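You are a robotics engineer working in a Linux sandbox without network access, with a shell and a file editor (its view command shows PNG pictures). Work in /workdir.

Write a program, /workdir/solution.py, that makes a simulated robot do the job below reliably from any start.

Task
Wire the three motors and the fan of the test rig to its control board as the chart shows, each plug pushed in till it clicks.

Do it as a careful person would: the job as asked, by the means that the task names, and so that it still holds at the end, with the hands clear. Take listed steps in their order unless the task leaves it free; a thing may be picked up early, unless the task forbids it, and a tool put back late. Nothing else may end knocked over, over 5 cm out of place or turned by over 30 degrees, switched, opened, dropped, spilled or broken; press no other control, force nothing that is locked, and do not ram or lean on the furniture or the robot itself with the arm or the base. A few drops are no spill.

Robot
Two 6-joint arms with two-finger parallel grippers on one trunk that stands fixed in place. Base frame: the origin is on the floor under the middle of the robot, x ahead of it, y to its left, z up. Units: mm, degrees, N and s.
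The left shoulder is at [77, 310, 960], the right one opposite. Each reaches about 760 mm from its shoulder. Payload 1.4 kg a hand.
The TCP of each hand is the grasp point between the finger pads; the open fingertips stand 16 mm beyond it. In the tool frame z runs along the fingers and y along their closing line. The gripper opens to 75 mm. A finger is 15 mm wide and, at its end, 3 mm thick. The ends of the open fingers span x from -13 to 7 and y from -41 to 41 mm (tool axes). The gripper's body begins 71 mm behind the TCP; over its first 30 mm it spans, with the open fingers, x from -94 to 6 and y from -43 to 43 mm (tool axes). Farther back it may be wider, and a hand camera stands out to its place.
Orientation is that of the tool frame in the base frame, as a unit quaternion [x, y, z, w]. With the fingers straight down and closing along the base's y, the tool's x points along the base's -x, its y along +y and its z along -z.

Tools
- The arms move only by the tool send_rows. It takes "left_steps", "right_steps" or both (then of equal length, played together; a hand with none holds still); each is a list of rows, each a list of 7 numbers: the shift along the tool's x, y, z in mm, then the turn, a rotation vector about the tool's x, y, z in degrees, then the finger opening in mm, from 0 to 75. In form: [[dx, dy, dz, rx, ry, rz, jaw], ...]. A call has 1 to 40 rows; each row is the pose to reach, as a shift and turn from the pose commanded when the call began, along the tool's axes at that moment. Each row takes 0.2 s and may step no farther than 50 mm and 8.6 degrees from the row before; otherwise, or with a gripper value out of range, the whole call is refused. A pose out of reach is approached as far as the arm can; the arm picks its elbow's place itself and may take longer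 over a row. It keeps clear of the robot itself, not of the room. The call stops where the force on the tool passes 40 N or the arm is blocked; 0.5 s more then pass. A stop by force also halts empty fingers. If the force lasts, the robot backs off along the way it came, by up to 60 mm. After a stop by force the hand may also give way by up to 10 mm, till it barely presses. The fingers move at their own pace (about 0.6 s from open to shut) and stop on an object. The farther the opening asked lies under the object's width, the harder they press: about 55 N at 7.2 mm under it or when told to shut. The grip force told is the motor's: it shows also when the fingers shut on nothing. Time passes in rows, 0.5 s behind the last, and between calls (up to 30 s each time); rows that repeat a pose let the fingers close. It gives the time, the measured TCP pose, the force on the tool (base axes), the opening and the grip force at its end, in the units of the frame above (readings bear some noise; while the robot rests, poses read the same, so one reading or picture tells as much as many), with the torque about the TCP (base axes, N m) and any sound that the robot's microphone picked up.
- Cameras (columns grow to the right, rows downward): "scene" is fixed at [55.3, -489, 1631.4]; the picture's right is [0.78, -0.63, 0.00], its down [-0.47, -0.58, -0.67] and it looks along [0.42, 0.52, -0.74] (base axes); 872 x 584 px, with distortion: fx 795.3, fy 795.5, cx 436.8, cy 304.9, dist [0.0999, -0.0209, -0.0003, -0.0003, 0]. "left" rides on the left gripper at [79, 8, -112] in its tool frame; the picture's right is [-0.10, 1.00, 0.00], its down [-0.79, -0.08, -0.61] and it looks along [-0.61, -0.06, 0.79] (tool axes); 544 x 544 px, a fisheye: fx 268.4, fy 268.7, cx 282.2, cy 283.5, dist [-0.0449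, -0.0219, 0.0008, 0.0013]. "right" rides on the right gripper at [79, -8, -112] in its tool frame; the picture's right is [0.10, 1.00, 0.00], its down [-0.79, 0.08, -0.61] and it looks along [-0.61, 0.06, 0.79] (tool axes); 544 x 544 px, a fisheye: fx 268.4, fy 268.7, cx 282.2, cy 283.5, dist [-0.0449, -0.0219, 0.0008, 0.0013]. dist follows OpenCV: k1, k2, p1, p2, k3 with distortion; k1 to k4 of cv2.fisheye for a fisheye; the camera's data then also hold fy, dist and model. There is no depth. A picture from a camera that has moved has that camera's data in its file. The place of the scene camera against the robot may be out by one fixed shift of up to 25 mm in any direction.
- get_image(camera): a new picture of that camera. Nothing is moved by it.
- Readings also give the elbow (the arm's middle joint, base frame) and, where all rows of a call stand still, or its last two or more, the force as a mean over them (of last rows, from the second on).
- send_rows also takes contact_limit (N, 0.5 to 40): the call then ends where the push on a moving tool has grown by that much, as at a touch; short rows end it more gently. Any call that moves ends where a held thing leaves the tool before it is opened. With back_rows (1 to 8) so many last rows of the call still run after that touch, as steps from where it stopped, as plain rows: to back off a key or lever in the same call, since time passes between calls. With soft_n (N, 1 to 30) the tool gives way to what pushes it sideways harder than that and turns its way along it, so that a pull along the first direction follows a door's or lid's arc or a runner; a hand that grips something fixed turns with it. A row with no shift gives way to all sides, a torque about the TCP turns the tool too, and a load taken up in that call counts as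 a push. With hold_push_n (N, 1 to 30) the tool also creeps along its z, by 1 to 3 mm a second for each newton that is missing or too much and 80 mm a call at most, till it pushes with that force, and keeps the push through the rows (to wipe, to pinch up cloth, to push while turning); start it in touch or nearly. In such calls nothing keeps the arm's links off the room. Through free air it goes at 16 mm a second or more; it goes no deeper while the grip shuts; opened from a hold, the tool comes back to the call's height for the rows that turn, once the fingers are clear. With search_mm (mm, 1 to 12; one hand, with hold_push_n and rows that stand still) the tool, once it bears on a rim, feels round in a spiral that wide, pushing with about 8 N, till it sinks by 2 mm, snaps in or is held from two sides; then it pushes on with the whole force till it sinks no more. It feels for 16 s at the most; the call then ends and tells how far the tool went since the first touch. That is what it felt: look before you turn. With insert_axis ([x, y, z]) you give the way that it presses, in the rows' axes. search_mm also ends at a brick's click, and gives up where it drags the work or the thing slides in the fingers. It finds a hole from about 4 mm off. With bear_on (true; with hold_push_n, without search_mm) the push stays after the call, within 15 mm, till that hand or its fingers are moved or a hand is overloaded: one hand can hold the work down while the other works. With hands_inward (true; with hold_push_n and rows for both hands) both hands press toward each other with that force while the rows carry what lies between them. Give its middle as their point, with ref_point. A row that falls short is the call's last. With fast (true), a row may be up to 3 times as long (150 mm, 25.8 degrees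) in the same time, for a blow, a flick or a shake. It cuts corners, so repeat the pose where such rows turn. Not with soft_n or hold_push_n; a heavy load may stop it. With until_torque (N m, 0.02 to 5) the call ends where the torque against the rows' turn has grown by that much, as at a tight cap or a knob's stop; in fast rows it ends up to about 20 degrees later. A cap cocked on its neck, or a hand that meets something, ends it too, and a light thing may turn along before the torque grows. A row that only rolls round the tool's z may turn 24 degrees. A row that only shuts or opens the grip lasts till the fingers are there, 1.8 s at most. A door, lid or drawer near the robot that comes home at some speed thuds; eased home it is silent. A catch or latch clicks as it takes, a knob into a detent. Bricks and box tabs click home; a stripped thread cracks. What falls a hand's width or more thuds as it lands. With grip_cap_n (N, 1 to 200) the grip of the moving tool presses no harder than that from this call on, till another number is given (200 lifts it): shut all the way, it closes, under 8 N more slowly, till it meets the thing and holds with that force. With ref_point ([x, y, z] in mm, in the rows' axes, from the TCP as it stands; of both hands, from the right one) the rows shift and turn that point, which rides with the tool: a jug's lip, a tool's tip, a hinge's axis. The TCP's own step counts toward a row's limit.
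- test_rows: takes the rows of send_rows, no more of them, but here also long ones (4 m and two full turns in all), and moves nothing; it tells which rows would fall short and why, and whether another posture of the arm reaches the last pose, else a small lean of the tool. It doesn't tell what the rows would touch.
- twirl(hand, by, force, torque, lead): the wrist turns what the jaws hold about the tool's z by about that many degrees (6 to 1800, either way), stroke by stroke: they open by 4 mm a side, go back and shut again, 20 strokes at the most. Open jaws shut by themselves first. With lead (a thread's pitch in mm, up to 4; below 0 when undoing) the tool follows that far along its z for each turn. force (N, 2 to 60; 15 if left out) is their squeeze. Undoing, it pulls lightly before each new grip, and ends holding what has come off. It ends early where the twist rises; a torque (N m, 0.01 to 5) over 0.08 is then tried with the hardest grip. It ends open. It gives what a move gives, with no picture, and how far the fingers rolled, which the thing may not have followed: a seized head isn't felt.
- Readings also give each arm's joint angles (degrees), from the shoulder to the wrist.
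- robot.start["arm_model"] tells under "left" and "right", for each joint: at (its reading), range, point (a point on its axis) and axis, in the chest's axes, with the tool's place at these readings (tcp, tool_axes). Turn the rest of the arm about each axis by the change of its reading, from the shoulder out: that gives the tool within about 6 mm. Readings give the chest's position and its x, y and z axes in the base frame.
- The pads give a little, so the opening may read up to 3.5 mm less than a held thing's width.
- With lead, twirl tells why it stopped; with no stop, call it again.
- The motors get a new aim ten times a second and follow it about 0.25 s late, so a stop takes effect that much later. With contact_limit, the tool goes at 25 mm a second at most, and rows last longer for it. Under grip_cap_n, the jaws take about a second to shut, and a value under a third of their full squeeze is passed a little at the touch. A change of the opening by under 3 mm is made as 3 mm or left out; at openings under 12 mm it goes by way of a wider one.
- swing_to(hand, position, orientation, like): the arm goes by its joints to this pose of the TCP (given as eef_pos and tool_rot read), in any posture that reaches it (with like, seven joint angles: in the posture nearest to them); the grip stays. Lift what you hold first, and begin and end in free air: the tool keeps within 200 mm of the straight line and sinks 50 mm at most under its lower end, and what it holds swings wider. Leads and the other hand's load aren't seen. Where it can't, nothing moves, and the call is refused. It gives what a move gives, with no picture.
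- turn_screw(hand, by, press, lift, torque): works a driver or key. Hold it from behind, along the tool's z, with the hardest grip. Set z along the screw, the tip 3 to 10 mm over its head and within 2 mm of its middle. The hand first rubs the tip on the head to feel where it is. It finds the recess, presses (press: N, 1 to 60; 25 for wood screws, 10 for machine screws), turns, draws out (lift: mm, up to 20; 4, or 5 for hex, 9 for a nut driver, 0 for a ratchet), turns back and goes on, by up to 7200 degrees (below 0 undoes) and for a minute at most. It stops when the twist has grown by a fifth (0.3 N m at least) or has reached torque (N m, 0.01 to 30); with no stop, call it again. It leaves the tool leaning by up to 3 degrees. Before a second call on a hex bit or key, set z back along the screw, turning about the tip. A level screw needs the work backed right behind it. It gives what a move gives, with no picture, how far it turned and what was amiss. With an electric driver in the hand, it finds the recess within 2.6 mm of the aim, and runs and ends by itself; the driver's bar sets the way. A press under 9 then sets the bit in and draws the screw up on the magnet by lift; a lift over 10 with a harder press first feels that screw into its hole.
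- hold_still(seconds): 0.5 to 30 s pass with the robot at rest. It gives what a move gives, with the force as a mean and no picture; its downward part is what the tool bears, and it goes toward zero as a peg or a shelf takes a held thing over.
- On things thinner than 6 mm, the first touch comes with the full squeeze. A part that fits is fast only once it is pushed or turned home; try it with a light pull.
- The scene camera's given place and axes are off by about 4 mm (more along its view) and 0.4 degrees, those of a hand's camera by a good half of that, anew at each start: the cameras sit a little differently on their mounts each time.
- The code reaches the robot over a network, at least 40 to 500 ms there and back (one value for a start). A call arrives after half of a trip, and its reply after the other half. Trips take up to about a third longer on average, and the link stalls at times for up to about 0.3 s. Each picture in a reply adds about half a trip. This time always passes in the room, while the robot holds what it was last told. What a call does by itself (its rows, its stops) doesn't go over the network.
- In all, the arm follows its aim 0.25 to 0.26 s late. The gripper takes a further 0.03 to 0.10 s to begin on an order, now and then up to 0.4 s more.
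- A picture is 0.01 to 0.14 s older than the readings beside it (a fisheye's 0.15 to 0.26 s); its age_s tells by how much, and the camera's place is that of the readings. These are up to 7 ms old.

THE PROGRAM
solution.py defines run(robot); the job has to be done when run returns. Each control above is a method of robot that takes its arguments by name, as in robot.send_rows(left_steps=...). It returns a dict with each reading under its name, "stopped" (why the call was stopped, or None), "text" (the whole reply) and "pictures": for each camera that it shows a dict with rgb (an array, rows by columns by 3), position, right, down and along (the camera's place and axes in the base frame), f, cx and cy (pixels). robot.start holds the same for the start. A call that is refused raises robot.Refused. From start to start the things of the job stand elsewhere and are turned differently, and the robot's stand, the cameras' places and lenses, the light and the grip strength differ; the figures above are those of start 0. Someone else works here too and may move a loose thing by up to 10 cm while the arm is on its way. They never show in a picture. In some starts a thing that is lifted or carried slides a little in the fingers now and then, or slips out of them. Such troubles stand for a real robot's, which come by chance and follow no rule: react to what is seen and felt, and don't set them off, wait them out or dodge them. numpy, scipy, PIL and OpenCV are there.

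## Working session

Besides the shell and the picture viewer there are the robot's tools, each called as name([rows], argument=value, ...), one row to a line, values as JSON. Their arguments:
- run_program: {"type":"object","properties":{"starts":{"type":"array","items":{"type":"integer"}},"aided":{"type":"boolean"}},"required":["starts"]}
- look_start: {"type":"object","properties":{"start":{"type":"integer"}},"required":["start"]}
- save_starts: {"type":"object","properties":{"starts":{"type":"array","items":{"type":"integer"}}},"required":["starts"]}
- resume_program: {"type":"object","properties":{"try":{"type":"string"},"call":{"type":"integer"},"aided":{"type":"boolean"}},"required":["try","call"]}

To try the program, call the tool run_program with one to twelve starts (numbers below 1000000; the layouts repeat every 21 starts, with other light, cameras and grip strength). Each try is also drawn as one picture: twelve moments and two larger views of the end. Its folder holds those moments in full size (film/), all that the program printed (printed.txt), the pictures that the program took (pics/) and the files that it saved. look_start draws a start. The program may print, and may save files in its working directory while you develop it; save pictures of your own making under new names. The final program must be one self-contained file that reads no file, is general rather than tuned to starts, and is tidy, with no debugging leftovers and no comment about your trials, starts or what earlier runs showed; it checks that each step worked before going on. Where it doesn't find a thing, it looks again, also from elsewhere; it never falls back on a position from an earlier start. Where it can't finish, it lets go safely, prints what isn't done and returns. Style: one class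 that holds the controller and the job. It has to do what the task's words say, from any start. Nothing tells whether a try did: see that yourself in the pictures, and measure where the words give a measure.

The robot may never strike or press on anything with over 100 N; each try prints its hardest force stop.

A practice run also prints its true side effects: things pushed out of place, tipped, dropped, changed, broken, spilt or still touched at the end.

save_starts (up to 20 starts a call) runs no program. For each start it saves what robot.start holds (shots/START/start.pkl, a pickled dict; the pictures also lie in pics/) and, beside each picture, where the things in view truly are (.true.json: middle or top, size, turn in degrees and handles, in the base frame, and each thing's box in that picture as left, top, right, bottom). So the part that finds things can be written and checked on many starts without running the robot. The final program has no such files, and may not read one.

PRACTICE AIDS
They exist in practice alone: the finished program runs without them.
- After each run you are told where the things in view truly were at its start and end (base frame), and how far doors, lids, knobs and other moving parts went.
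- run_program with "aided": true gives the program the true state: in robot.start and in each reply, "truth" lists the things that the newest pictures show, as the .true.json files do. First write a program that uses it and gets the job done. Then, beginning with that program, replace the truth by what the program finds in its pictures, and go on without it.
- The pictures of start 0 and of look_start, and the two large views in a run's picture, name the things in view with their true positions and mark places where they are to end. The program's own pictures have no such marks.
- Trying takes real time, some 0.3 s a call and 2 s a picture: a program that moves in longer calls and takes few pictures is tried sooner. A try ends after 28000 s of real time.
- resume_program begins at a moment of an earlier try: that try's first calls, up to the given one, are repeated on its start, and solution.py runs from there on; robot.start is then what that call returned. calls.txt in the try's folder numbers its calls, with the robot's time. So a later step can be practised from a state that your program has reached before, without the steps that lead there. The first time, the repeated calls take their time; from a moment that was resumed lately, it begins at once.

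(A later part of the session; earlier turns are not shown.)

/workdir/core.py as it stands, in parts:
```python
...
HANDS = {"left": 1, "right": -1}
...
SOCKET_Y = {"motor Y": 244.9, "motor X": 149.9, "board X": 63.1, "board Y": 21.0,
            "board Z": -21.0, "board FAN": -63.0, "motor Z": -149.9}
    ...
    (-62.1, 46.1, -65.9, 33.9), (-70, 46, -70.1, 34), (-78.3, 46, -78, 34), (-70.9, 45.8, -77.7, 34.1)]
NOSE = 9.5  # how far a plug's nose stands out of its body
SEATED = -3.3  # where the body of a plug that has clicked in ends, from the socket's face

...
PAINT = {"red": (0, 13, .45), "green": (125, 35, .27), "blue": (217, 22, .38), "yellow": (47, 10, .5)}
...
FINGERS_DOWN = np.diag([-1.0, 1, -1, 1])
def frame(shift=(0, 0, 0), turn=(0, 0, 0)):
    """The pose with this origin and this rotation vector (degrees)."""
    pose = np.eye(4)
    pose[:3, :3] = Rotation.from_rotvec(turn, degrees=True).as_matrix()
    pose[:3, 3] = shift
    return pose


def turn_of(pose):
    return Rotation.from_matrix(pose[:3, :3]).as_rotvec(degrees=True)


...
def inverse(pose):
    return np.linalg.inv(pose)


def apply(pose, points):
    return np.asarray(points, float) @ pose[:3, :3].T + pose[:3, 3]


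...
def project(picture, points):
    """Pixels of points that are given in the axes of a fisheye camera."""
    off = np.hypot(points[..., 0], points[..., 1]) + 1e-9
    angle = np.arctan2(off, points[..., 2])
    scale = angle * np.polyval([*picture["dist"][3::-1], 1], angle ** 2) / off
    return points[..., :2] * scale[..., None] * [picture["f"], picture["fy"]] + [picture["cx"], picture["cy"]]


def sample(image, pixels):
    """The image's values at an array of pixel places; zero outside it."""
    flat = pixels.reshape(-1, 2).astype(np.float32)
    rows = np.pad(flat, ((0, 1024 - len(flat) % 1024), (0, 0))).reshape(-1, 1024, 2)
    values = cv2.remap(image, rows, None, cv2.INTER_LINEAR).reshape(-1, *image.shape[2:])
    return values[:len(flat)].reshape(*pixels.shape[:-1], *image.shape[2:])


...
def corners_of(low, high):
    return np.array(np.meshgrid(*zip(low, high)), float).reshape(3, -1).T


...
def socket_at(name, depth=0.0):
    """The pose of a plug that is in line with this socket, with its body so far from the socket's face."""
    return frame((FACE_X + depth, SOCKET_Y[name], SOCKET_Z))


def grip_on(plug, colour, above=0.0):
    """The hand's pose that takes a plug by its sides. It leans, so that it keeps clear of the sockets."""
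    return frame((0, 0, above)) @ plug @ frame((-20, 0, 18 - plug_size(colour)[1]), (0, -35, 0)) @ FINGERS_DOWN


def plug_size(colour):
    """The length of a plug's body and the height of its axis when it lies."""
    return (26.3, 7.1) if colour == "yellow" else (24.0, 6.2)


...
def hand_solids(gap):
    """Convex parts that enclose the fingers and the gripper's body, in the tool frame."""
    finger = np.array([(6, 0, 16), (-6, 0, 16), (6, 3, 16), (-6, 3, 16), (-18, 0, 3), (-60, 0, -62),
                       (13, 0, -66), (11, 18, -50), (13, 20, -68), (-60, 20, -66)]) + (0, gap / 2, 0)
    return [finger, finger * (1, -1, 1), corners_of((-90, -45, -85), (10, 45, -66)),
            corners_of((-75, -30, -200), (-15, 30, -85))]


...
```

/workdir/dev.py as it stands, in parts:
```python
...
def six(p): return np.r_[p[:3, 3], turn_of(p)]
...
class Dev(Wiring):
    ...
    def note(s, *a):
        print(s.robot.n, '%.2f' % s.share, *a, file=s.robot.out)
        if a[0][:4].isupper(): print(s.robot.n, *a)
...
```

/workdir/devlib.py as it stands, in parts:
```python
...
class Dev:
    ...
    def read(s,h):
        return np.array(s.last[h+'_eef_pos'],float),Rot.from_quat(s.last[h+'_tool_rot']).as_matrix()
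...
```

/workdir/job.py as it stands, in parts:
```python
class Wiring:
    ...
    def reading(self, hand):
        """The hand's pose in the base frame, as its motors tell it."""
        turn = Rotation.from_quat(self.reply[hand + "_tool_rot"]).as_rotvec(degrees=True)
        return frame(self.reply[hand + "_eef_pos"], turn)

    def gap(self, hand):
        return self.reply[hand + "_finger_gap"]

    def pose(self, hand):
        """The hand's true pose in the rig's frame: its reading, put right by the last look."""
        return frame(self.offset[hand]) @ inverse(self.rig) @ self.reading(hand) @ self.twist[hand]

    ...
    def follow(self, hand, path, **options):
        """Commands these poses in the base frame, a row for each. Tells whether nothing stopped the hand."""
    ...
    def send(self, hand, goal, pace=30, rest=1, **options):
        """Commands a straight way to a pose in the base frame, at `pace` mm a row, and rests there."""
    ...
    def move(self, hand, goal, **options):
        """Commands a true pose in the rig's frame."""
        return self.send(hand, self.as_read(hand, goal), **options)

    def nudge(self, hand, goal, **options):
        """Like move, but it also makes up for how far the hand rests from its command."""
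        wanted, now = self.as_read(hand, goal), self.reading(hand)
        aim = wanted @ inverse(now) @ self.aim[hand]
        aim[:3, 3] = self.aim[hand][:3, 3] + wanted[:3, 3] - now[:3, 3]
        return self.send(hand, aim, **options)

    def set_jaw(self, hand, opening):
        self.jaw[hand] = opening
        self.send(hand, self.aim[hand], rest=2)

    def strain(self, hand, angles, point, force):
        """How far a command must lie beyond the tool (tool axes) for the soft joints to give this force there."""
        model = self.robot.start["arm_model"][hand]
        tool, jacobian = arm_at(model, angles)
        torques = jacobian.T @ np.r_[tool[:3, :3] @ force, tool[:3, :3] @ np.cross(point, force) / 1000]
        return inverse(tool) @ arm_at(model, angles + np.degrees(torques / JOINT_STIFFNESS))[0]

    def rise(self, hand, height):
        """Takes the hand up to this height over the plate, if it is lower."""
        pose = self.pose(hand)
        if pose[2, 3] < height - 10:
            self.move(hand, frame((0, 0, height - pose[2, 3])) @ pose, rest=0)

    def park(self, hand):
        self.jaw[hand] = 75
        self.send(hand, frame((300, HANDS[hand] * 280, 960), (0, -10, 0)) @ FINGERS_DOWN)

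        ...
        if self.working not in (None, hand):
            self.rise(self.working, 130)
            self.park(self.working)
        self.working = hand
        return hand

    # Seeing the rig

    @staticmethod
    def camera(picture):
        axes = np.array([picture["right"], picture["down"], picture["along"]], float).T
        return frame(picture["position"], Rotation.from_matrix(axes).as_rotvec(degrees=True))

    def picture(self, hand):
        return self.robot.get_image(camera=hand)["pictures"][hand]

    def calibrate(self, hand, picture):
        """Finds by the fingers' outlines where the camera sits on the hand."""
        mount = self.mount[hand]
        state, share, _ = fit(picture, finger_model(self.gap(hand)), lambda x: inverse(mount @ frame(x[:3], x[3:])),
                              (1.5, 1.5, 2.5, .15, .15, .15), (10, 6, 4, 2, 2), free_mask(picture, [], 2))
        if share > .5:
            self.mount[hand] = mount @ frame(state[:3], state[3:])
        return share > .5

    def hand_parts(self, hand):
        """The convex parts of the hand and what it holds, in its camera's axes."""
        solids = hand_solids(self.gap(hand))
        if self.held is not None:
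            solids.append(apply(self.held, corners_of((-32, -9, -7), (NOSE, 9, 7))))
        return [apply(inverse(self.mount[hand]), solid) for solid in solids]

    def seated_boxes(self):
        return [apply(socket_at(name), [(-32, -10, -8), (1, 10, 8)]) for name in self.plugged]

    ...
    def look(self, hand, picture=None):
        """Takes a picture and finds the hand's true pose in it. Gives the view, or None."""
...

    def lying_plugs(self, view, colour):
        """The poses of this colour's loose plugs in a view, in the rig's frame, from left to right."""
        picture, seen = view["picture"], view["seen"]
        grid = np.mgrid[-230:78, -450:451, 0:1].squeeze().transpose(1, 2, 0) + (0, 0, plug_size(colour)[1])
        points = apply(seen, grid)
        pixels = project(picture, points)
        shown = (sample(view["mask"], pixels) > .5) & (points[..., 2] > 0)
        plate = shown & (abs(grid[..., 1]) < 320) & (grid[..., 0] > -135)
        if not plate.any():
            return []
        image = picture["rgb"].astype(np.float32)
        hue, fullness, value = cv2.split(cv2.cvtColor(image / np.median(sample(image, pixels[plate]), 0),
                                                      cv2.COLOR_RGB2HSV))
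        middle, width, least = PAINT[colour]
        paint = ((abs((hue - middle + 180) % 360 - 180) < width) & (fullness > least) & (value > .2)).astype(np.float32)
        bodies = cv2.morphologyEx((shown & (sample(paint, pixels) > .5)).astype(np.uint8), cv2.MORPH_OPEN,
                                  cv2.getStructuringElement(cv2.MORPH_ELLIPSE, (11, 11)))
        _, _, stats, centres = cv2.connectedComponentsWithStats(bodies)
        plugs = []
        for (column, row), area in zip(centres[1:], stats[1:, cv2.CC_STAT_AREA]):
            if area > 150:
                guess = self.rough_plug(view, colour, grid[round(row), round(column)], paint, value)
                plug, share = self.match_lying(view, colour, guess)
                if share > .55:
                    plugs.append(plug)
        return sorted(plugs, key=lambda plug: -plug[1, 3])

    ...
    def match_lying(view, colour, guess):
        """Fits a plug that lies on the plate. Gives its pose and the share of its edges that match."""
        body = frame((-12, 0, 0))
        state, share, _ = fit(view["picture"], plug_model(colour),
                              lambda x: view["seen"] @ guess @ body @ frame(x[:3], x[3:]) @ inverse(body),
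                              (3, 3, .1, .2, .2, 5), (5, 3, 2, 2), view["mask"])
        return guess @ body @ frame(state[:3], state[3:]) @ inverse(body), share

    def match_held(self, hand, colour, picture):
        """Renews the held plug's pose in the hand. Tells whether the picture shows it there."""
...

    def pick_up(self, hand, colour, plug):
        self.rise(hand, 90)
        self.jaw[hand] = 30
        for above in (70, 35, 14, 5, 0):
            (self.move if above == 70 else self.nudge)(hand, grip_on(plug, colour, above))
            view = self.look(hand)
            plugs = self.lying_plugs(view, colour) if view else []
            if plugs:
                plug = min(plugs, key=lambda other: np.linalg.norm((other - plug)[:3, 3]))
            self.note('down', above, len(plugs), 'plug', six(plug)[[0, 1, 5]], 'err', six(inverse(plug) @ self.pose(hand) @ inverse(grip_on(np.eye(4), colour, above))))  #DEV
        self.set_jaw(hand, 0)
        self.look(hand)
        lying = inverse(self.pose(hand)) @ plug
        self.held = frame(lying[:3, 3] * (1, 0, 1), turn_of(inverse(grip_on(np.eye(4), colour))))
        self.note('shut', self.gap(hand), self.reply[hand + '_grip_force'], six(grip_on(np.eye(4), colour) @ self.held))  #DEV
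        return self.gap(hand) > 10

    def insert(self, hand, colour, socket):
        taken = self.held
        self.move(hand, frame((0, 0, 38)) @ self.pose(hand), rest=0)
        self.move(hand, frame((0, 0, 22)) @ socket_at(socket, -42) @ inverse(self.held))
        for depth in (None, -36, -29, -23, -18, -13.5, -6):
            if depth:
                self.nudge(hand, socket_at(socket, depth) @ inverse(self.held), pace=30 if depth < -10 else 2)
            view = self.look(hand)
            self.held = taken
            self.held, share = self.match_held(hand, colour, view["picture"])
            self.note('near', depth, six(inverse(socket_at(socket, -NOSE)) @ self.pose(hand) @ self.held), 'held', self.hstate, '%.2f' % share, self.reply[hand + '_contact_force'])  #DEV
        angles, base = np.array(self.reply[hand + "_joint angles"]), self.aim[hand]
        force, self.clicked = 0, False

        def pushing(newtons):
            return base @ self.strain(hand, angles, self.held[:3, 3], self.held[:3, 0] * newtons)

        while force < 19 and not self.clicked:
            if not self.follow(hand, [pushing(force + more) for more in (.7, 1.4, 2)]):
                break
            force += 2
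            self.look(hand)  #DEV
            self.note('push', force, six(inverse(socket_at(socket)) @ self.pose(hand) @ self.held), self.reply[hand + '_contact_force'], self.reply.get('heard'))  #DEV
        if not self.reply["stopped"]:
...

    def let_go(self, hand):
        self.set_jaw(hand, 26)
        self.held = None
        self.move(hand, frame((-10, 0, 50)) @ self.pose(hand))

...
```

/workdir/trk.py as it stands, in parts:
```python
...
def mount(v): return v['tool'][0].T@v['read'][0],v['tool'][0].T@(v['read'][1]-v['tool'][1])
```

```bash
cd /workdir && python - <<'E'
c=open('core.py').read()
c=c.replace("NOSE = 9.5  #","NOSE = 10.8  #").replace("SEATED = -3.3  #","SEATED = -3.0  #")
open('core.py','w').write(c)
j=open('job.py').read()
# masks: other hand too
a=j.index("    def hand_parts"); b=j.index("    def seated_boxes")
j=j[:a]+'''    def hand_parts(self, hand):
        """The convex parts of both hands and of the held plug, in the axes of this hand's camera."""
        to_camera = inverse(self.pose(hand) @ self.mount[hand])
        parts = [apply(to_camera @ self.pose(name), solid) for name in HANDS for solid in hand_solids(self.gap(name))]
        if self.held is not None:
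            parts.append(apply(to_camera @ self.pose(self.working) @ self.held, corners_of((-32, -9, -7), (NOSE, 9, 7))))
        return parts

'''+j[b:]
a=j.index("    def lying_plugs"); b=j.index("        middle, width, least = PAINT")
j=j[:a]+'''    @staticmethod
    def from_above(view, height):
        """A 1 mm grid over the plate and round it: its points, their pixels and which of them the view shows.

        Also gives the picture's hue, saturation and brightness, measured against the plate's colour.
        """
        grid = np.mgrid[-230:78, -450:451, 0:1].squeeze().transpose(1, 2, 0) + (0, 0, height)
        points = apply(view["seen"], grid)
        pixels = project(view["picture"], points)
        shown = (sample(view["mask"], pixels) > .5) & (points[..., 2] > 0)
        plate = shown & (abs(grid[..., 1]) < 320) & (grid[..., 0] > -135)
        image = view["picture"]["rgb"].astype(np.float32)
        grey = np.median(sample(image, pixels[plate]) if plate.any() else image.reshape(-1, 3), 0)
        return grid, pixels, shown, cv2.split(cv2.cvtColor(image / np.maximum(grey, 1), cv2.COLOR_RGB2HSV))

    def lying_plugs(self, view, colour):
        """The poses of this colour's loose plugs in a view, in the rig's frame, from left to right."""
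        grid, pixels, shown, (hue, fullness, value) = self.from_above(view, plug_size(colour)[1])
'''+j[b:]
a=j.index("    def pick_up"); b=j.index("    def let_go")
j=j[:a]+'''    def pick_up(self, hand, colour, plug):
        self.rise(hand, 90)
        self.jaw[hand] = 32
        for above in (70, 35, 14, 5, 0):
            (self.move if above == 70 else self.nudge)(hand, grip_on(plug, colour, above))
            view = self.look(hand)
            if above > 20:
                plugs = self.lying_plugs(view, colour) if view else []
                if plugs:
                    plug = min(plugs, key=lambda other: np.linalg.norm((other - plug)[:3, 3]))
                share = len(plugs)
            else:
                found, share = self.match_lying(view, colour, plug)
                if share > .6:
                    plug = found
            self.note('down', above, round(share, 2), 'plug', six(plug)[[0, 1, 5]], 'err', six(inverse(plug) @ self.pose(hand) @ inverse(grip_on(np.eye(4), colour, above))))  #DEV
        self.set_jaw(hand, 0)
        self.look(hand)
        lying = inverse(self.pose(hand)) @ plug
        self.held = frame(lying[:3, 3] * (1, 0, 1), turn_of(inverse(grip_on(np.eye(4), colour))))
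        self.note('shut', self.gap(hand), self.reply[hand + '_grip_force'], six(grip_on(np.eye(4), colour) @ self.held))  #DEV
        return self.gap(hand) > 10

    def tip(self, hand, socket):
        """Where the held plug's tip is, from the middle of the socket's mouth."""
        return apply(inverse(socket_at(socket)) @ self.pose(hand) @ self.held, (NOSE, 0, 0))

    def line_up(self, hand, colour, socket, taken):
        for away in (29, 21, 14, 8.5, 4, 0):
            goal = frame((0, .3 - .3 * HANDS[hand] * away, .7)) @ socket_at(socket, -NOSE - away)
            if away > 20:
                self.nudge(hand, goal @ inverse(self.held), pace=30 if away > 25 else 2)
            else:
                miss = apply(goal, (NOSE, 0, 0)) - apply(self.pose(hand) @ self.held, (NOSE, 0, 0))
                self.nudge(hand, frame(miss) @ self.pose(hand), pace=1.5)
            view = self.look(hand)
            if away > 10:
                self.held = taken
                self.held, share = self.match_held(hand, colour, view["picture"])
            self.note('near', away, self.tip(hand, socket) + (away, .3 * HANDS[hand] * away - .3, -.7), six(self.pose(hand) @ self.held)[3:], 'held', self.hstate, '%.2f' % self.hshare, self.reply[hand + '_contact_force'])  #DEV

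    def brace(self, hand, y):
        """Presses the rig down with this hand's fingertips, beside this place. Gives the way back from that."""
        shoulder = apply(inverse(self.rig), (60, HANDS[hand] * 300, 0))

        def over(spot, height):
            turn = np.degrees(np.arctan2(*(spot - shoulder)[1::-1]))
            return frame((*spot[:2], height), (0, 0, turn)) @ frame(turn=(0, -25, 0)) @ FINGERS_DOWN @ frame((-5, 0, -16))

        def cost(points):
            beside = HANDS[hand] * (points[..., 1] - y)
            usable = (beside > 175) & (np.linalg.norm((points - shoulder)[..., :2], axis=-1) < 530)
            usable &= (abs(points[..., 1]) < 312) & (abs(points[..., 0] + 45) < 80)
            return np.where(usable, beside + abs(points[..., 0] + 60) / 4, np.inf)

        points = np.mgrid[-120:40:10, -310:311:10, 0:1].reshape(3, -1).T
        self.jaw[hand] = 0
        self.move(hand, over(points[cost(points).argmin()], 110))
        view = self.look(hand)
        grid, pixels, shown, (_, fullness, value) = self.from_above(view, 0)
        bare = shown & (sample(fullness, pixels) < .2) & (sample(value, pixels) > .5)
        room = cv2.distanceTransform(bare.astype(np.uint8), cv2.DIST_L2, 3)
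        costs = np.where(room > 18, cost(grid), np.inf)
        spot = grid[np.unravel_index(costs.argmin(), costs.shape)]
        self.move(hand, over(spot, 20))
        self.look(hand)
        self.nudge(hand, over(spot, -2), pace=5)
        angles, base = np.array(self.reply[hand + "_joint angles"]), self.aim[hand]
        force = inverse(self.pose(hand))[:3, :3] @ (-6, 0, -25)
        path = [base @ self.strain(hand, angles, (5, 0, 16), force * part) for part in np.linspace(0, 1, 9)]
        self.note('brace', spot, costs.min(), six(self.pose(hand) @ inverse(over(spot, 0)) @ frame(spot)), self.reply[hand + '_contact_force'])  #DEV
        self.follow(hand, path[1:] + path[-1:])
        self.note('braced', six(self.pose(hand) @ inverse(over(spot, 0)) @ frame(spot)), self.reply[hand + '_contact_force'])  #DEV
        return path[-2::-1]

    def insert(self, hand, colour, socket):
        other = next(name for name in HANDS if name != hand)
        self.move(hand, frame((0, 0, 38)) @ self.pose(hand), rest=0)
        self.move(hand, frame((0, -10 * HANDS[hand], 22)) @ socket_at(socket, -48) @ inverse(self.held))
        self.look(hand)
        self.line_up(hand, colour, socket, self.held)
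        angles, base = np.array(self.reply[hand + "_joint angles"]), self.aim[hand]
        self.clicked = False

        def pushing(newtons, phase=None):
            side = (0, 0) if phase is None else min(2.5, newtons / 2) * np.array([np.cos(phase), np.sin(phase)])
            return base @ self.strain(hand, angles, apply(self.held, (NOSE, 0, 0)), self.held[:3, :3] @ (newtons, *side))

        def ramp(start, end):
            path = [pushing(start + (end - start) * k / 6, k * np.pi / 3) for k in range(1, 7)]
            ok = self.follow(hand, path + [pushing(end)])
            view = self.look(hand)  #DEV
            self.match_held(hand, colour, view["picture"])  #DEV
            self.note('push', end, self.tip(hand, socket), six(self.pose(hand) @ self.held)[3:], 'held', self.hstate[[0, 2, 4]], self.reply[hand + '_contact_force'], self.reply[other + '_contact_force'], self.reply[hand + '_eef_pos'], self.reply.get('heard'))  #DEV
            return ok

        ramp(0, 4)
        ramp(4, 6)
        way_back = self.brace(other, SOCKET_Y[socket])
        force = 6
        while force < 27 and not self.clicked and ramp(force, force + 2):
            force += 2
        if not self.reply["stopped"]:
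            self.follow(hand, [pushing(newtons) for newtons in range(force - 2, -1, -2)])
        self.send(hand, self.reading(hand))
        if np.linalg.norm((self.aim[other] - self.reading(other))[:3, 3]) > 20:
            self.follow(other, way_back)
        self.rise(other, 120)
        self.park(other)
        self.look(hand)  #DEV
        self.note('RESULT', socket, hand, force, self.clicked, self.tip(hand, socket), self.reply[hand + '_contact_force'])  #DEV
        return self.clicked

'''+j[b:]
open('job.py','w').write(j)
E
cat core.py job.py dev.py > solution.py; python -c "import solution"
```

```text
(no output)
```

run_program(starts=[2,9])

```text
start 2: the program ran to its end; ended at 380 s after 351 calls; force stops 0; side effects: none; picture: runs/011_start2/film.png
truly, at the start (base frame, mm): green lead middle [336.0, 339.0, 757.0]; green plug middle [434.0, 386.0, 760.0], turned -92.0 degrees; green plug middle [431.0, 287.0, 760.0], turned -92.0 degrees; red lead middle [332.0, 184.0, 757.0]; red plug middle [430.0, 232.0, 760.0], turned -92.0 degrees; red plug middle [427.0, 132.0, 760.0], turned -92.0 degrees; blue lead middle [328.0, 30.0, 757.0]; blue plug middle [426.0, 77.0, 760.0], turned -92.0 degrees; blue plug middle [423.0, -23.0, 760.0], turned -92.0 degrees; fan lead middle [361.0, -156.0, 756.0]; yellow plug middle [421.0, -98.0, 761.0], turned -92.0 degrees; test rig middle [413.0, 102.0, 782.0], turned -92.0 degrees; wiring chart middle [705.0, 83.0, 873.0], turned -90.0 degrees
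truly, at the end (base frame, mm): green lead middle [405.0, 232.0, 768.0]; green plug middle [487.0, 343.0, 776.0], turned -85.0 degrees; green plug middle [486.0, 121.0, 776.0], turned -93.0 degrees; red lead middle [392.0, 209.0, 764.0]; red plug middle [489.0, 250.0, 776.0], turned -92.0 degrees; red plug middle [487.0, 163.0, 776.0], turned -90.0 degrees; blue lead middle [360.0, 44.0, 760.0]; blue plug middle [485.0, 79.0, 776.0], turned -92.0 degrees; blue plug middle [397.0, -72.0, 760.0], turned -135.0 degrees; fan lead middle [360.0, -160.0, 756.0]; yellow plug middle [416.0, -131.0, 761.0], turned -109.0 degrees; test rig middle [413.0, 102.0, 782.0], turned -91.0 degrees
65 RESULT motor X left 22 True [9.7 0.1 1.5] [-2.3, 0.6, 2.3]
126 RESULT board X left 20 True [ 8.  -0.1  2. ] [-2.3, 0.0, 2.5]
187 !! stopped in row 1 (left hand): the arm was blocked; the commanded pose is now the measured 
192 RESULT motor Y left 24 False [ 4.2 -0.2  1.7] [-0.5, 1.1, -1.2]
251 RESULT board Y left 18 True [ 8.3 -0.1  1.6] [-1.8, 0.3, 3.1]
312 RESULT board Z left 20 True [7.7 0.  1.5] [-2.1, 0.3, 0.8]

start 9: the program crashed; ended at 114 s after 127 calls; force stops 0; side effects: red motor lead b is still touched; picture: runs/011_start9/film.png
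truly, at the start (base frame, mm): green lead middle [327.0, 85.0, 757.0]; green plug middle [422.0, 137.0, 760.0], turned -89.0 degrees; green plug middle [425.0, 37.0, 760.0], turned -89.0 degrees; red lead middle [331.0, -71.0, 757.0]; red plug middle [426.0, -18.0, 760.0], turned -89.0 degrees; red plug middle [429.0, -118.0, 760.0], turned -89.0 degrees; blue lead middle [335.0, -225.0, 757.0]; blue plug middle [430.0, -173.0, 760.0], turned -89.0 degrees; blue plug middle [433.0, -273.0, 760.0], turned -89.0 degrees; fan lead middle [378.0, -409.0, 756.0]; yellow plug middle [435.0, -348.0, 761.0], turned -89.0 degrees; test rig middle [417.0, -148.0, 782.0], turned -89.0 degrees; wiring chart middle [700.0, -176.0, 873.0], turned -91.0 degrees
truly, at the end (base frame, mm): green lead middle [350.0, 83.0, 757.0]; green plug middle [447.0, 133.0, 760.0], turned -91.0 degrees; green plug middle [447.0, 32.0, 760.0], turned -90.0 degrees; red lead middle [409.0, -43.0, 763.0]; red plug middle [505.0, -3.0, 775.0], turned -96.0 degrees; red plug middle [506.0, -92.0, 775.0], turned -92.0 degrees; blue lead middle [349.0, -226.0, 757.0]; blue plug middle [447.0, -179.0, 760.0], turned -91.0 degrees; blue plug middle [445.0, -278.0, 760.0], turned -91.0 degrees; fan lead middle [384.0, -412.0, 756.0]; yellow plug middle [443.0, -353.0, 761.0], turned -91.0 degrees; test rig middle [435.0, -153.0, 782.0], turned -91.0 degrees; wiring chart middle [700.0, -176.0, 873.0], turned -91.0 degrees
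70 RESULT motor X right 28 False [2.9 0.4 1.6] [-5.1, 0.9, -0.3]
127 LOST rig
Traceback (most recent call last):
  File "solution.py", line 794, in run
    try: w.run()
         ~~~~~^^
  File "solution.py", line 754, in run
    self.insert(hand, colour, socket)
    ~~~~~~~~~~~^^^^^^^^^^^^^^^^^^^^^^
  File "solution.py", line 720, in insert
    while force < 27 and not self.clicked and ramp(force, force + 2):
                                              ~~~~^^^^^^^^^^^^^^^^^^
  File "solution.py", line 712, in ramp
    self.match_held(hand, colour, view["picture"])  #DEV
                                  ~~~~^^^^^^^^^^^
TypeError: 'NoneType' object is not subscriptable
```

```bash
cd /workdir; cut -c1-200 runs/011_start2/trace.txt | grep -v -E "down (70|35|14|5)|near (29|21)" | head -90
```

```text
16 0.84 down 0 0.58 plug [ 23.1 130.2   0. ] err [ 0.5 -0.4  0.8 -0.   0.   0.1]
18 0.86 shut 15.9 53.6 [-1.   0.  -0.6  0.  -0.   0. ]
27 0.89 near 14 [-0.7  0.9  0.1] [ 0.3 -0.9  0.3] held [-0.6 -0.1  0.   0.1 -1.1  0.1] 0.75 [-0.2, 0.3, -0.6]
29 0.91 near 8.5 [ 0.8 -1.4  0.4] [ 0.4 -1.   0.3] held [-0.6 -0.1  0.   0.1 -1.1  0.1] 0.75 [-0.4, 0.1, 0.4]
31 0.90 near 4 [ 0.2  0.1 -0.4] [ 0.4 -1.1  0.3] held [-0.6 -0.1  0.   0.1 -1.1  0.1] 0.75 [-0.7, 0.3, -0.5]
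33 0.91 near 0 [-0.2  1.   0. ] [ 0.4 -1.2  0.3] held [-0.6 -0.1  0.   0.1 -1.1  0.1] 0.75 [-0.7, 0.3, -0.2]
35 0.91 push 4 [1.7 1.2 1.5] [ 0.2 -1.7  0.3] held [-0.3  0.  -0.5] [-3.1, 0.8, -1.0] [0.1, -0.1, -0.4] [475.1, 253.0, 786.4] None
37 0.91 push 6 [2.9 0.4 1.4] [-0.  -1.7  0.2] held [-0.4  0.  -0.8] [-3.7, 1.0, -0.2] [-0.1, 1.1, -0.1] [476.8, 252.4, 786.6] None
42 0.96 brace [-60 -43   0] 192.9 [-58.4 -42.3   0.6   0.1  -0.1  -0.2] [-0.6, -1.1, 0.7]
43 0.96 braced [-68.  -46.1  -7.9  -1.    1.5   0.4] [5.1, -0.7, 23.3]
45 0.90 push 8 [3.2 0.4 1.4] [-0.1 -2.   0.3] held [-0.3  0.  -0.4] [-6.1, 1.1, 0.0] [4.4, 1.5, 23.2] [477.9, 252.6, 786.9] None
47 0.91 push 10 [3.5 0.3 1.4] [-0.1 -1.6  0.3] held [-0.4  0.  -0.6] [-6.9, 1.1, -2.7] [5.2, -1.4, 24.7] [478.6, 251.9, 787.1] None
49 0.92 push 12 [4.1 0.3 1.4] [-0.1 -2.   0.2] held [-0.3  0.1 -0.7] [-9.3, 1.4, -3.0] [5.8, -1.2, 24.7] [480.0, 252.2, 787.4] None
51 0.91 push 14 [4.5 0.2 1.4] [-0.1 -2.1  0.3] held [-0.4  0.1 -0.7] [-10.6, 1.5, -3.2] [6.2, -0.6, 24.3] [480.6, 252.5, 787.8] None
53 0.91 push 16 [5.1 0.2 1.4] [-0.  -2.4  0.3] held [-0.4  0.1 -0.9] [-13.8, 0.8, -4.1] [6.5, -0.6, 23.9] [482.2, 252.9, 788.0] None
55 0.91 push 18 [5.5 0.3 1.4] [ 0.2 -2.4  0.3] held [-0.4  0.1 -0.9] [-16.1, 2.0, -1.7] [5.6, 0.1, 23.1] [482.8, 251.9, 787.8] None
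57 0.91 push 20 [7.4 0.1 1.5] [-0.1 -2.9  0.3] held [-0.2  0.3 -0.1] [-15.3, 1.4, -4.9] [7.0, -0.9, 22.1] [485.2, 251.1, 788.2] None
58 !! send_rows None snap
59 0.89 push 22 [9.7 0.1 1.5] [-0.2 -3.4  0.1] held [-0.3  0.3 -0.3] [-16.5, 2.6, -6.4] [7.4, -1.1, 23.6] [487.9, 251.6, 789.0] snap
65 0.91 RESULT motor X left 22 True [9.7 0.1 1.5] [-2.3, 0.6, 2.3]
79 0.77 down 0 0.66 plug [ 24.2  25.1 -16.4] err [-0.   1.2 -1.7  0.2  0.1  0.4]
81 0.77 shut 15.9 54.2 [-0.1  0.   1.7  0.  -0.   0. ]
90 0.86 near 14 [-0.9  0.8 -0.9] [ 0.2 -1.   0.5] held [-0.7 -0.1  0.2 -0.1 -1.1  0.3] 0.87 [-0.1, 0.3, 0.2]
92 0.87 near 8.5 [ 1.2 -1.4  0.8] [ 0.1 -1.7  0.6] held [-0.7 -0.1  0.2 -0.1 -1.1  0.3] 0.87 [-1.0, 0.4, 0.3]
94 0.88 near 4 [0.  0.6 0.3] [ 0.2 -1.8  0.6] held [-0.7 -0.1  0.2 -0.1 -1.1  0.3] 0.87 [-0.9, -0.2, 0.6]
96 0.88 near 0 [ 0.3 -0.5  1.1] [ 0.2 -1.9  0.6] held [-0.7 -0.1  0.2 -0.1 -1.1  0.3] 0.87 [-1.0, 0.3, 1.5]
98 0.89 push 4 [ 1.2 -0.1  1.7] [-0.1 -1.9  0.4] held [-0.5  0.  -0.6] [-4.8, 0.5, 2.3] [-0.4, 0.0, -0.4] [472.0, 166.5, 784.5] None
100 0.90 push 6 [ 1.7 -0.1  1.7] [-0.2 -1.8  0.4] held [-0.5  0.  -0.5] [-7.2, 1.5, 2.8] [-0.2, -0.2, -1.1] [473.2, 166.7, 784.7] None
105 0.81 brace [ -60 -146    0] 209.1 [ -61.8 -145.     0.4   -0.1    0.1    0.3] [-1.0, -1.6, 5.0]
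106 0.81 braced [ -71.3 -147.1   -5.3   -0.9    1.7    1. ] [5.9, -1.4, 20.2]
108 0.89 push 8 [2.3 0.  1.8] [-0.2 -2.1  0.4] held [-0.5 -0.  -0.5] [-6.9, 0.8, -0.2] [6.3, -1.2, 20.5] [474.3, 166.5, 785.4] None
110 0.89 push 10 [ 2.8 -0.   1.8] [-0.2 -2.4  0.6] held [-0.5  0.  -0.6] [-10.7, 1.9, -0.6] [6.0, 0.0, 20.5] [475.2, 166.3, 785.2] None
112 0.89 push 12 [ 3.  -0.1  1.8] [-0.3 -2.4  0.6] held [-0.5  0.  -0.5] [-11.7, 1.6, -0.5] [5.1, 0.0, 20.7] [475.8, 166.4, 785.3] None
114 0.88 push 14 [ 3.2 -0.   1.8] [-0.3 -2.6  0.6] held [-0.5 -0.  -0.5] [-11.0, 1.1, -1.6] [6.3, -1.0, 21.3] [476.8, 166.4, 785.8] None
116 0.89 push 16 [ 4.  -0.   1.9] [-0.7 -2.5  0.6] held [-0.5 -0.  -0.6] [-11.4, 1.0, -4.9] [3.3, -0.6, 21.7] [478.0, 166.4, 786.4] None
118 0.89 push 18 [ 4.1 -0.   1.9] [-0.4 -2.6  0.5] held [-0.5  0.  -0.8] [-17.1, 3.6, -2.3] [5.0, 0.5, 21.3] [478.5, 166.2, 786.2] None
119 !! send_rows None snap
120 0.90 push 20 [8.1 0.1 2. ] [-0.5 -3.5  0.8] held [-0.5 -0.  -0.9] [-16.4, 2.3, -1.2] [6.2, -0.1, 18.7] [483.1, 166.3, 786.1] snap
126 0.92 RESULT board X left 20 True [ 8.  -0.1  2. ] [-2.3, 0.0, 2.5]
141 0.79 down 0 0.66 plug [ 20.9 285.1   0.6] err [-0.2 -1.2 -1.2 -0.1  0.3  0.7]
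143 0.77 shut 15.9 53.8 [ 0.6  0.   1.1  0.  -0.   0. ]
152 0.87 near 14 [-0.6 -2.6 -0.4] [-0.1 -0.6  0.3] held [-0.3 -0.3 -0.  -0.1 -0.7  0.1] 0.71 [-0.3, 0.7, 0.8]
154 0.88 near 8.5 [ 0.3  0.9 -0.2] [ 0.1 -0.7  0.3] held [-0.3 -0.3 -0.  -0.1 -0.7  0.1] 0.71 [-0.5, -0.7, 1.2]
156 0.89 near 4 [-0.4  0.3 -0.9] [ 0.1 -0.6  0.3] held [-0.3 -0.3 -0.  -0.1 -0.7  0.1] 0.71 [-0.9, 0.2, 0.2]
158 0.89 near 0 [ 0.2 -0.2  1. ] [ 0.1 -0.6  0.4] held [-0.3 -0.3 -0.  -0.1 -0.7  0.1] 0.71 [-0.9, 0.1, 0.5]
160 0.90 push 4 [1.1 0.2 1.7] [ 0.  -0.8  0.3] held [-0.3 -0.1 -0.6] [-3.8, 0.0, -1.4] [-0.1, 0.8, -0.4] [476.3, 345.0, 784.8] None
162 0.88 push 6 [1.2 0.2 1.7] [-0.1 -0.8  0.1] held [-0.3 -0.3 -0.5] [-6.2, 0.7, 0.8] [0.2, 0.0, -1.2] [476.9, 345.2, 785.1] None
167 0.75 brace [-123   67    0] 193.65 [-119.    68.4    0.2   -0.    -0.2    0.1] [-0.2, 0.9, 1.0]
168 0.75 braced [-127.2   64.8   -7.4   -1.2    0.9    0.8] [4.2, -0.1, 22.2]
170 0.89 push 8 [1.7 0.2 1.7] [-0.  -1.   0.1] held [-0.3  0.3 -0.6] [-7.4, 1.6, -0.6] [5.7, -0.4, 21.9] [478.0, 345.0, 785.1] None
172 0.89 push 10 [2.  0.2 1.7] [-0.1 -0.9  0.2] held [-0.3 -0.3 -0.6] [-8.3, 0.8, -0.9] [5.8, -1.6, 21.4] [479.1, 345.0, 785.7] None
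174 0.90 push 12 [2.7 0.1 1.7] [-0.2 -1.   0.2] held [-0.3  0.1 -0.7] [-12.5, 1.7, 0.6] [5.0, -1.3, 22.7] [480.2, 344.9, 785.5] None
176 0.88 push 14 [3.1 0.  1.7] [ 0.  -1.   0.2] held [-0.3 -0.3 -0.4] [-12.2, 2.5, -1.5] [5.4, 0.3, 21.6] [481.5, 345.0, 786.1] None
178 0.89 push 16 [ 3.5 -0.   1.7] [-0.1 -1.2  0.3] held [-0.3 -0.  -0.8] [-12.0, 1.2, -2.9] [5.0, -1.3, 21.5] [482.1, 344.7, 786.2] None
180 0.90 push 18 [ 3.5 -0.   1.7] [-0.1 -1.3  0.3] held [-0.3 -0.2 -0.7] [-15.0, 1.9, -2.1] [6.7, -1.1, 22.1] [482.8, 344.6, 786.4] None
182 0.89 push 20 [ 4.  -0.2  1.8] [-0.  -1.5  0.2] held [-0.3 -0.1 -0.7] [-18.1, 1.4, -2.9] [5.3, -0.2, 21.7] [483.7, 344.6, 786.4] None
184 0.90 push 22 [ 4.1 -0.2  1.8] [-0.  -1.5  0.1] held [-0.3 -0.5 -0.5] [-18.6, 2.2, -2.8] [5.7, -1.2, 21.7] [484.3, 344.7, 786.8] None
186 0.89 push 24 [ 4.2 -0.2  1.8] [-0.2 -1.6  0.2] held [-0.3 -0.3 -0.7] [-16.8, 3.1, -4.6] [4.2, 0.0, 21.0] [485.1, 344.3, 787.5] None
187 !! send_rows stopped in row 1 (left hand): the arm was blocked; the commanded pose is now the measured one None
188 0.89 push 26 [ 4.2 -0.2  1.7] [-0.1 -0.7  0. ] held [-0.3 -0.5 -0.5] [0.8, -0.2, -1.9] [-0.5, -0.2, 0.3] [477.3, 345.2, 784.6] None
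192 0.89 RESULT motor Y left 24 False [ 4.2 -0.2  1.7] [-0.5, 1.1, -1.2]
206 0.80 down 0 0.56 plug [ 35.2 173.7   5.3] err [ 2.2 -0.4  1.3 -0.  -0.6 -0.1]
208 0.80 shut 15.9 53.7 [-1.7  0.  -0.3  0.  -0.   0. ]
217 0.92 near 14 [1.  0.4 0.7] [ 0.2 -0.6 -0.1] held [-0.4 -0.1  0.1 -0.  -0.7 -0.1] 0.84 [-0.5, 0.7, -0.5]
219 0.92 near 8.5 [-0.2  0.3 -0.2] [ 0.2 -0.5 -0. ] held [-0.4 -0.1  0.1 -0.  -0.7 -0.1] 0.84 [-1.7, 0.2, 0.0]
221 0.94 near 4 [ 0.  -1.8 -0.2] [ 0.2 -0.7 -0. ] held [-0.4 -0.1  0.1 -0.  -0.7 -0.1] 0.84 [-0.8, 0.9, 0.1]
223 0.95 near 0 [-0.4  0.2  0.8] [ 0.2 -0.7 -0.2] held [-0.4 -0.1  0.1 -0.  -0.7 -0.1] 0.84 [-1.8, 0.2, 1.1]
225 0.95 push 4 [1.3 0.2 1.5] [-0.1 -0.9 -0.1] held [-0.4  0.1 -0.7] [-4.8, 1.2, 0.7] [0.5, 0.0, -0.6] [472.1, 125.0, 787.0] None
227 0.95 push 6 [2.  0.2 1.5] [-0.1 -1.1 -0.2] held [-0.3  0.  -0.6] [-5.7, 1.2, -0.1] [-0.7, 0.2, -0.1] [473.2, 124.9, 787.2] None
232 0.86 brace [ -44 -155    0] 180.0 [ -2.1 -97.7  -4.7   1.4  -0.9  -0.1] [-0.7, -1.5, 2.7]
233 0.86 braced [ -12.2 -102.2  -17.1   -0.3    1.     0.5] [5.9, -2.1, 26.9]
235 0.95 push 8 [2.4 0.2 1.5] [-0.4 -1.   0.3] held [-0.3  0.2 -0.4] [-7.7, 0.6, -0.7] [5.1, -2.6, 28.5] [474.2, 124.8, 787.2] None
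237 0.95 push 10 [3.2 0.  1.5] [-0.2 -1.   0.2] held [-0.4  0.2 -0.4] [-9.5, 0.8, -0.6] [5.1, -1.0, 25.6] [475.8, 124.8, 787.8] None
239 0.96 push 12 [3.4 0.  1.5] [-0.1 -1.   0. ] held [-0.3  0.1 -0.6] [-10.9, 1.6, -0.8] [4.2, -1.4, 28.7] [476.6, 124.9, 788.1] None
241 0.95 push 14 [ 3.9 -0.1  1.5] [-0.2 -1.2  0.1] held [-0.3  0.3 -0.6] [-11.1, 0.2, -1.2] [4.7, -2.8, 29.5] [477.5, 124.8, 788.0] None
243 0.96 push 16 [ 4.3 -0.   1.5] [-0.3 -1.3  0.1] held [-0.2  0.2 -0.4] [-13.5, 1.9, -1.6] [5.0, -0.8, 29.0] [478.4, 124.6, 788.2] None
244 !! send_rows None snap
245 0.91 push 18 [ 8.4 -0.1  1.5] [-0.5 -2.1 -0. ] held [-0.4  0.2 -0.5] [-15.2, 3.1, -2.5] [4.3, -0.5, 26.8] [482.7, 124.4, 788.2] snap
251 0.92 RESULT board Y left 18 True [ 8.3 -0.1  1.6] [-1.8, 0.3, 3.1]
265 0.79 down 0 0.59 plug [ 20.7 -25.   -0.1] err [ 1.4  1.4  0.2  0.1 -0.   0.4]
267 0.77 shut 15.9 54.2 [-1.3  0.   0.1  0.  -0.   0. ]
276 0.90 near 14 [-0.5  0.7 -1.1] [-0.1 -0.1  0.1] held [-0.4 -0.   0.  -0.  -0.6 -0.1] 0.90 [-0.1, 0.2, 0.1]
278 0.93 near 8.5 [ 1.2 -0.3  1.5] [-0.3 -0.6  0.1] held [-0.4 -0.   0.  -0.  -0.6 -0.1] 0.90 [-0.1, 0.0, 0.2]
280 0.93 near 4 [-0.6 -0.4  0.3] [-0.2 -0.5  0. ] held [-0.4 -0.   0.  -0.  -0.6 -0.1] 0.90 [-1.5, 0.1, 0.0]
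282 0.93 near 0 [-0.3 -0.5  0.6] [-0.2 -0.5 -0.1] held [-0.4 -0.   0.  -0.  -0.6 -0.1] 0.90 [0.4, -0.3, 0.0]
284 0.94 push 4 [ 0.7 -0.1  1.3] [-0.5 -0.6 -0.2] held [-0.3  0.2 -0.6] [-3.1, 0.1, 0.1] [-0.1, -0.3, -0.5] [470.6, 82.9, 787.2] None
286 0.94 push 6 [1.3 0.2 1.3] [-0.4 -0.6 -0.3] held [-0.3  0.2 -0.6] [-7.2, 1.8, -0.9] [-0.2, 0.1, 0.3] [471.6, 83.3, 787.2] None
291 0.81 brace [ -26 -219    0] 206.5 [  19.2 -167.8   -5.     1.7   -1.5   -0.2] [-2.3, -1.1, 7.2]
292 0.81 braced [   8.4 -171.3  -16.6    0.3    0.8    0.4] [2.6, -2.4, 30.9]
294 0.95 push 8 [ 2.2 -0.1  1.3] [-0.3 -0.3 -0. ] held [-0.3  0.2 -0.4] [-9.3, 0.9, 0.3] [3.2, -3.4, 33.7] [473.3, 83.0, 787.5] None
```

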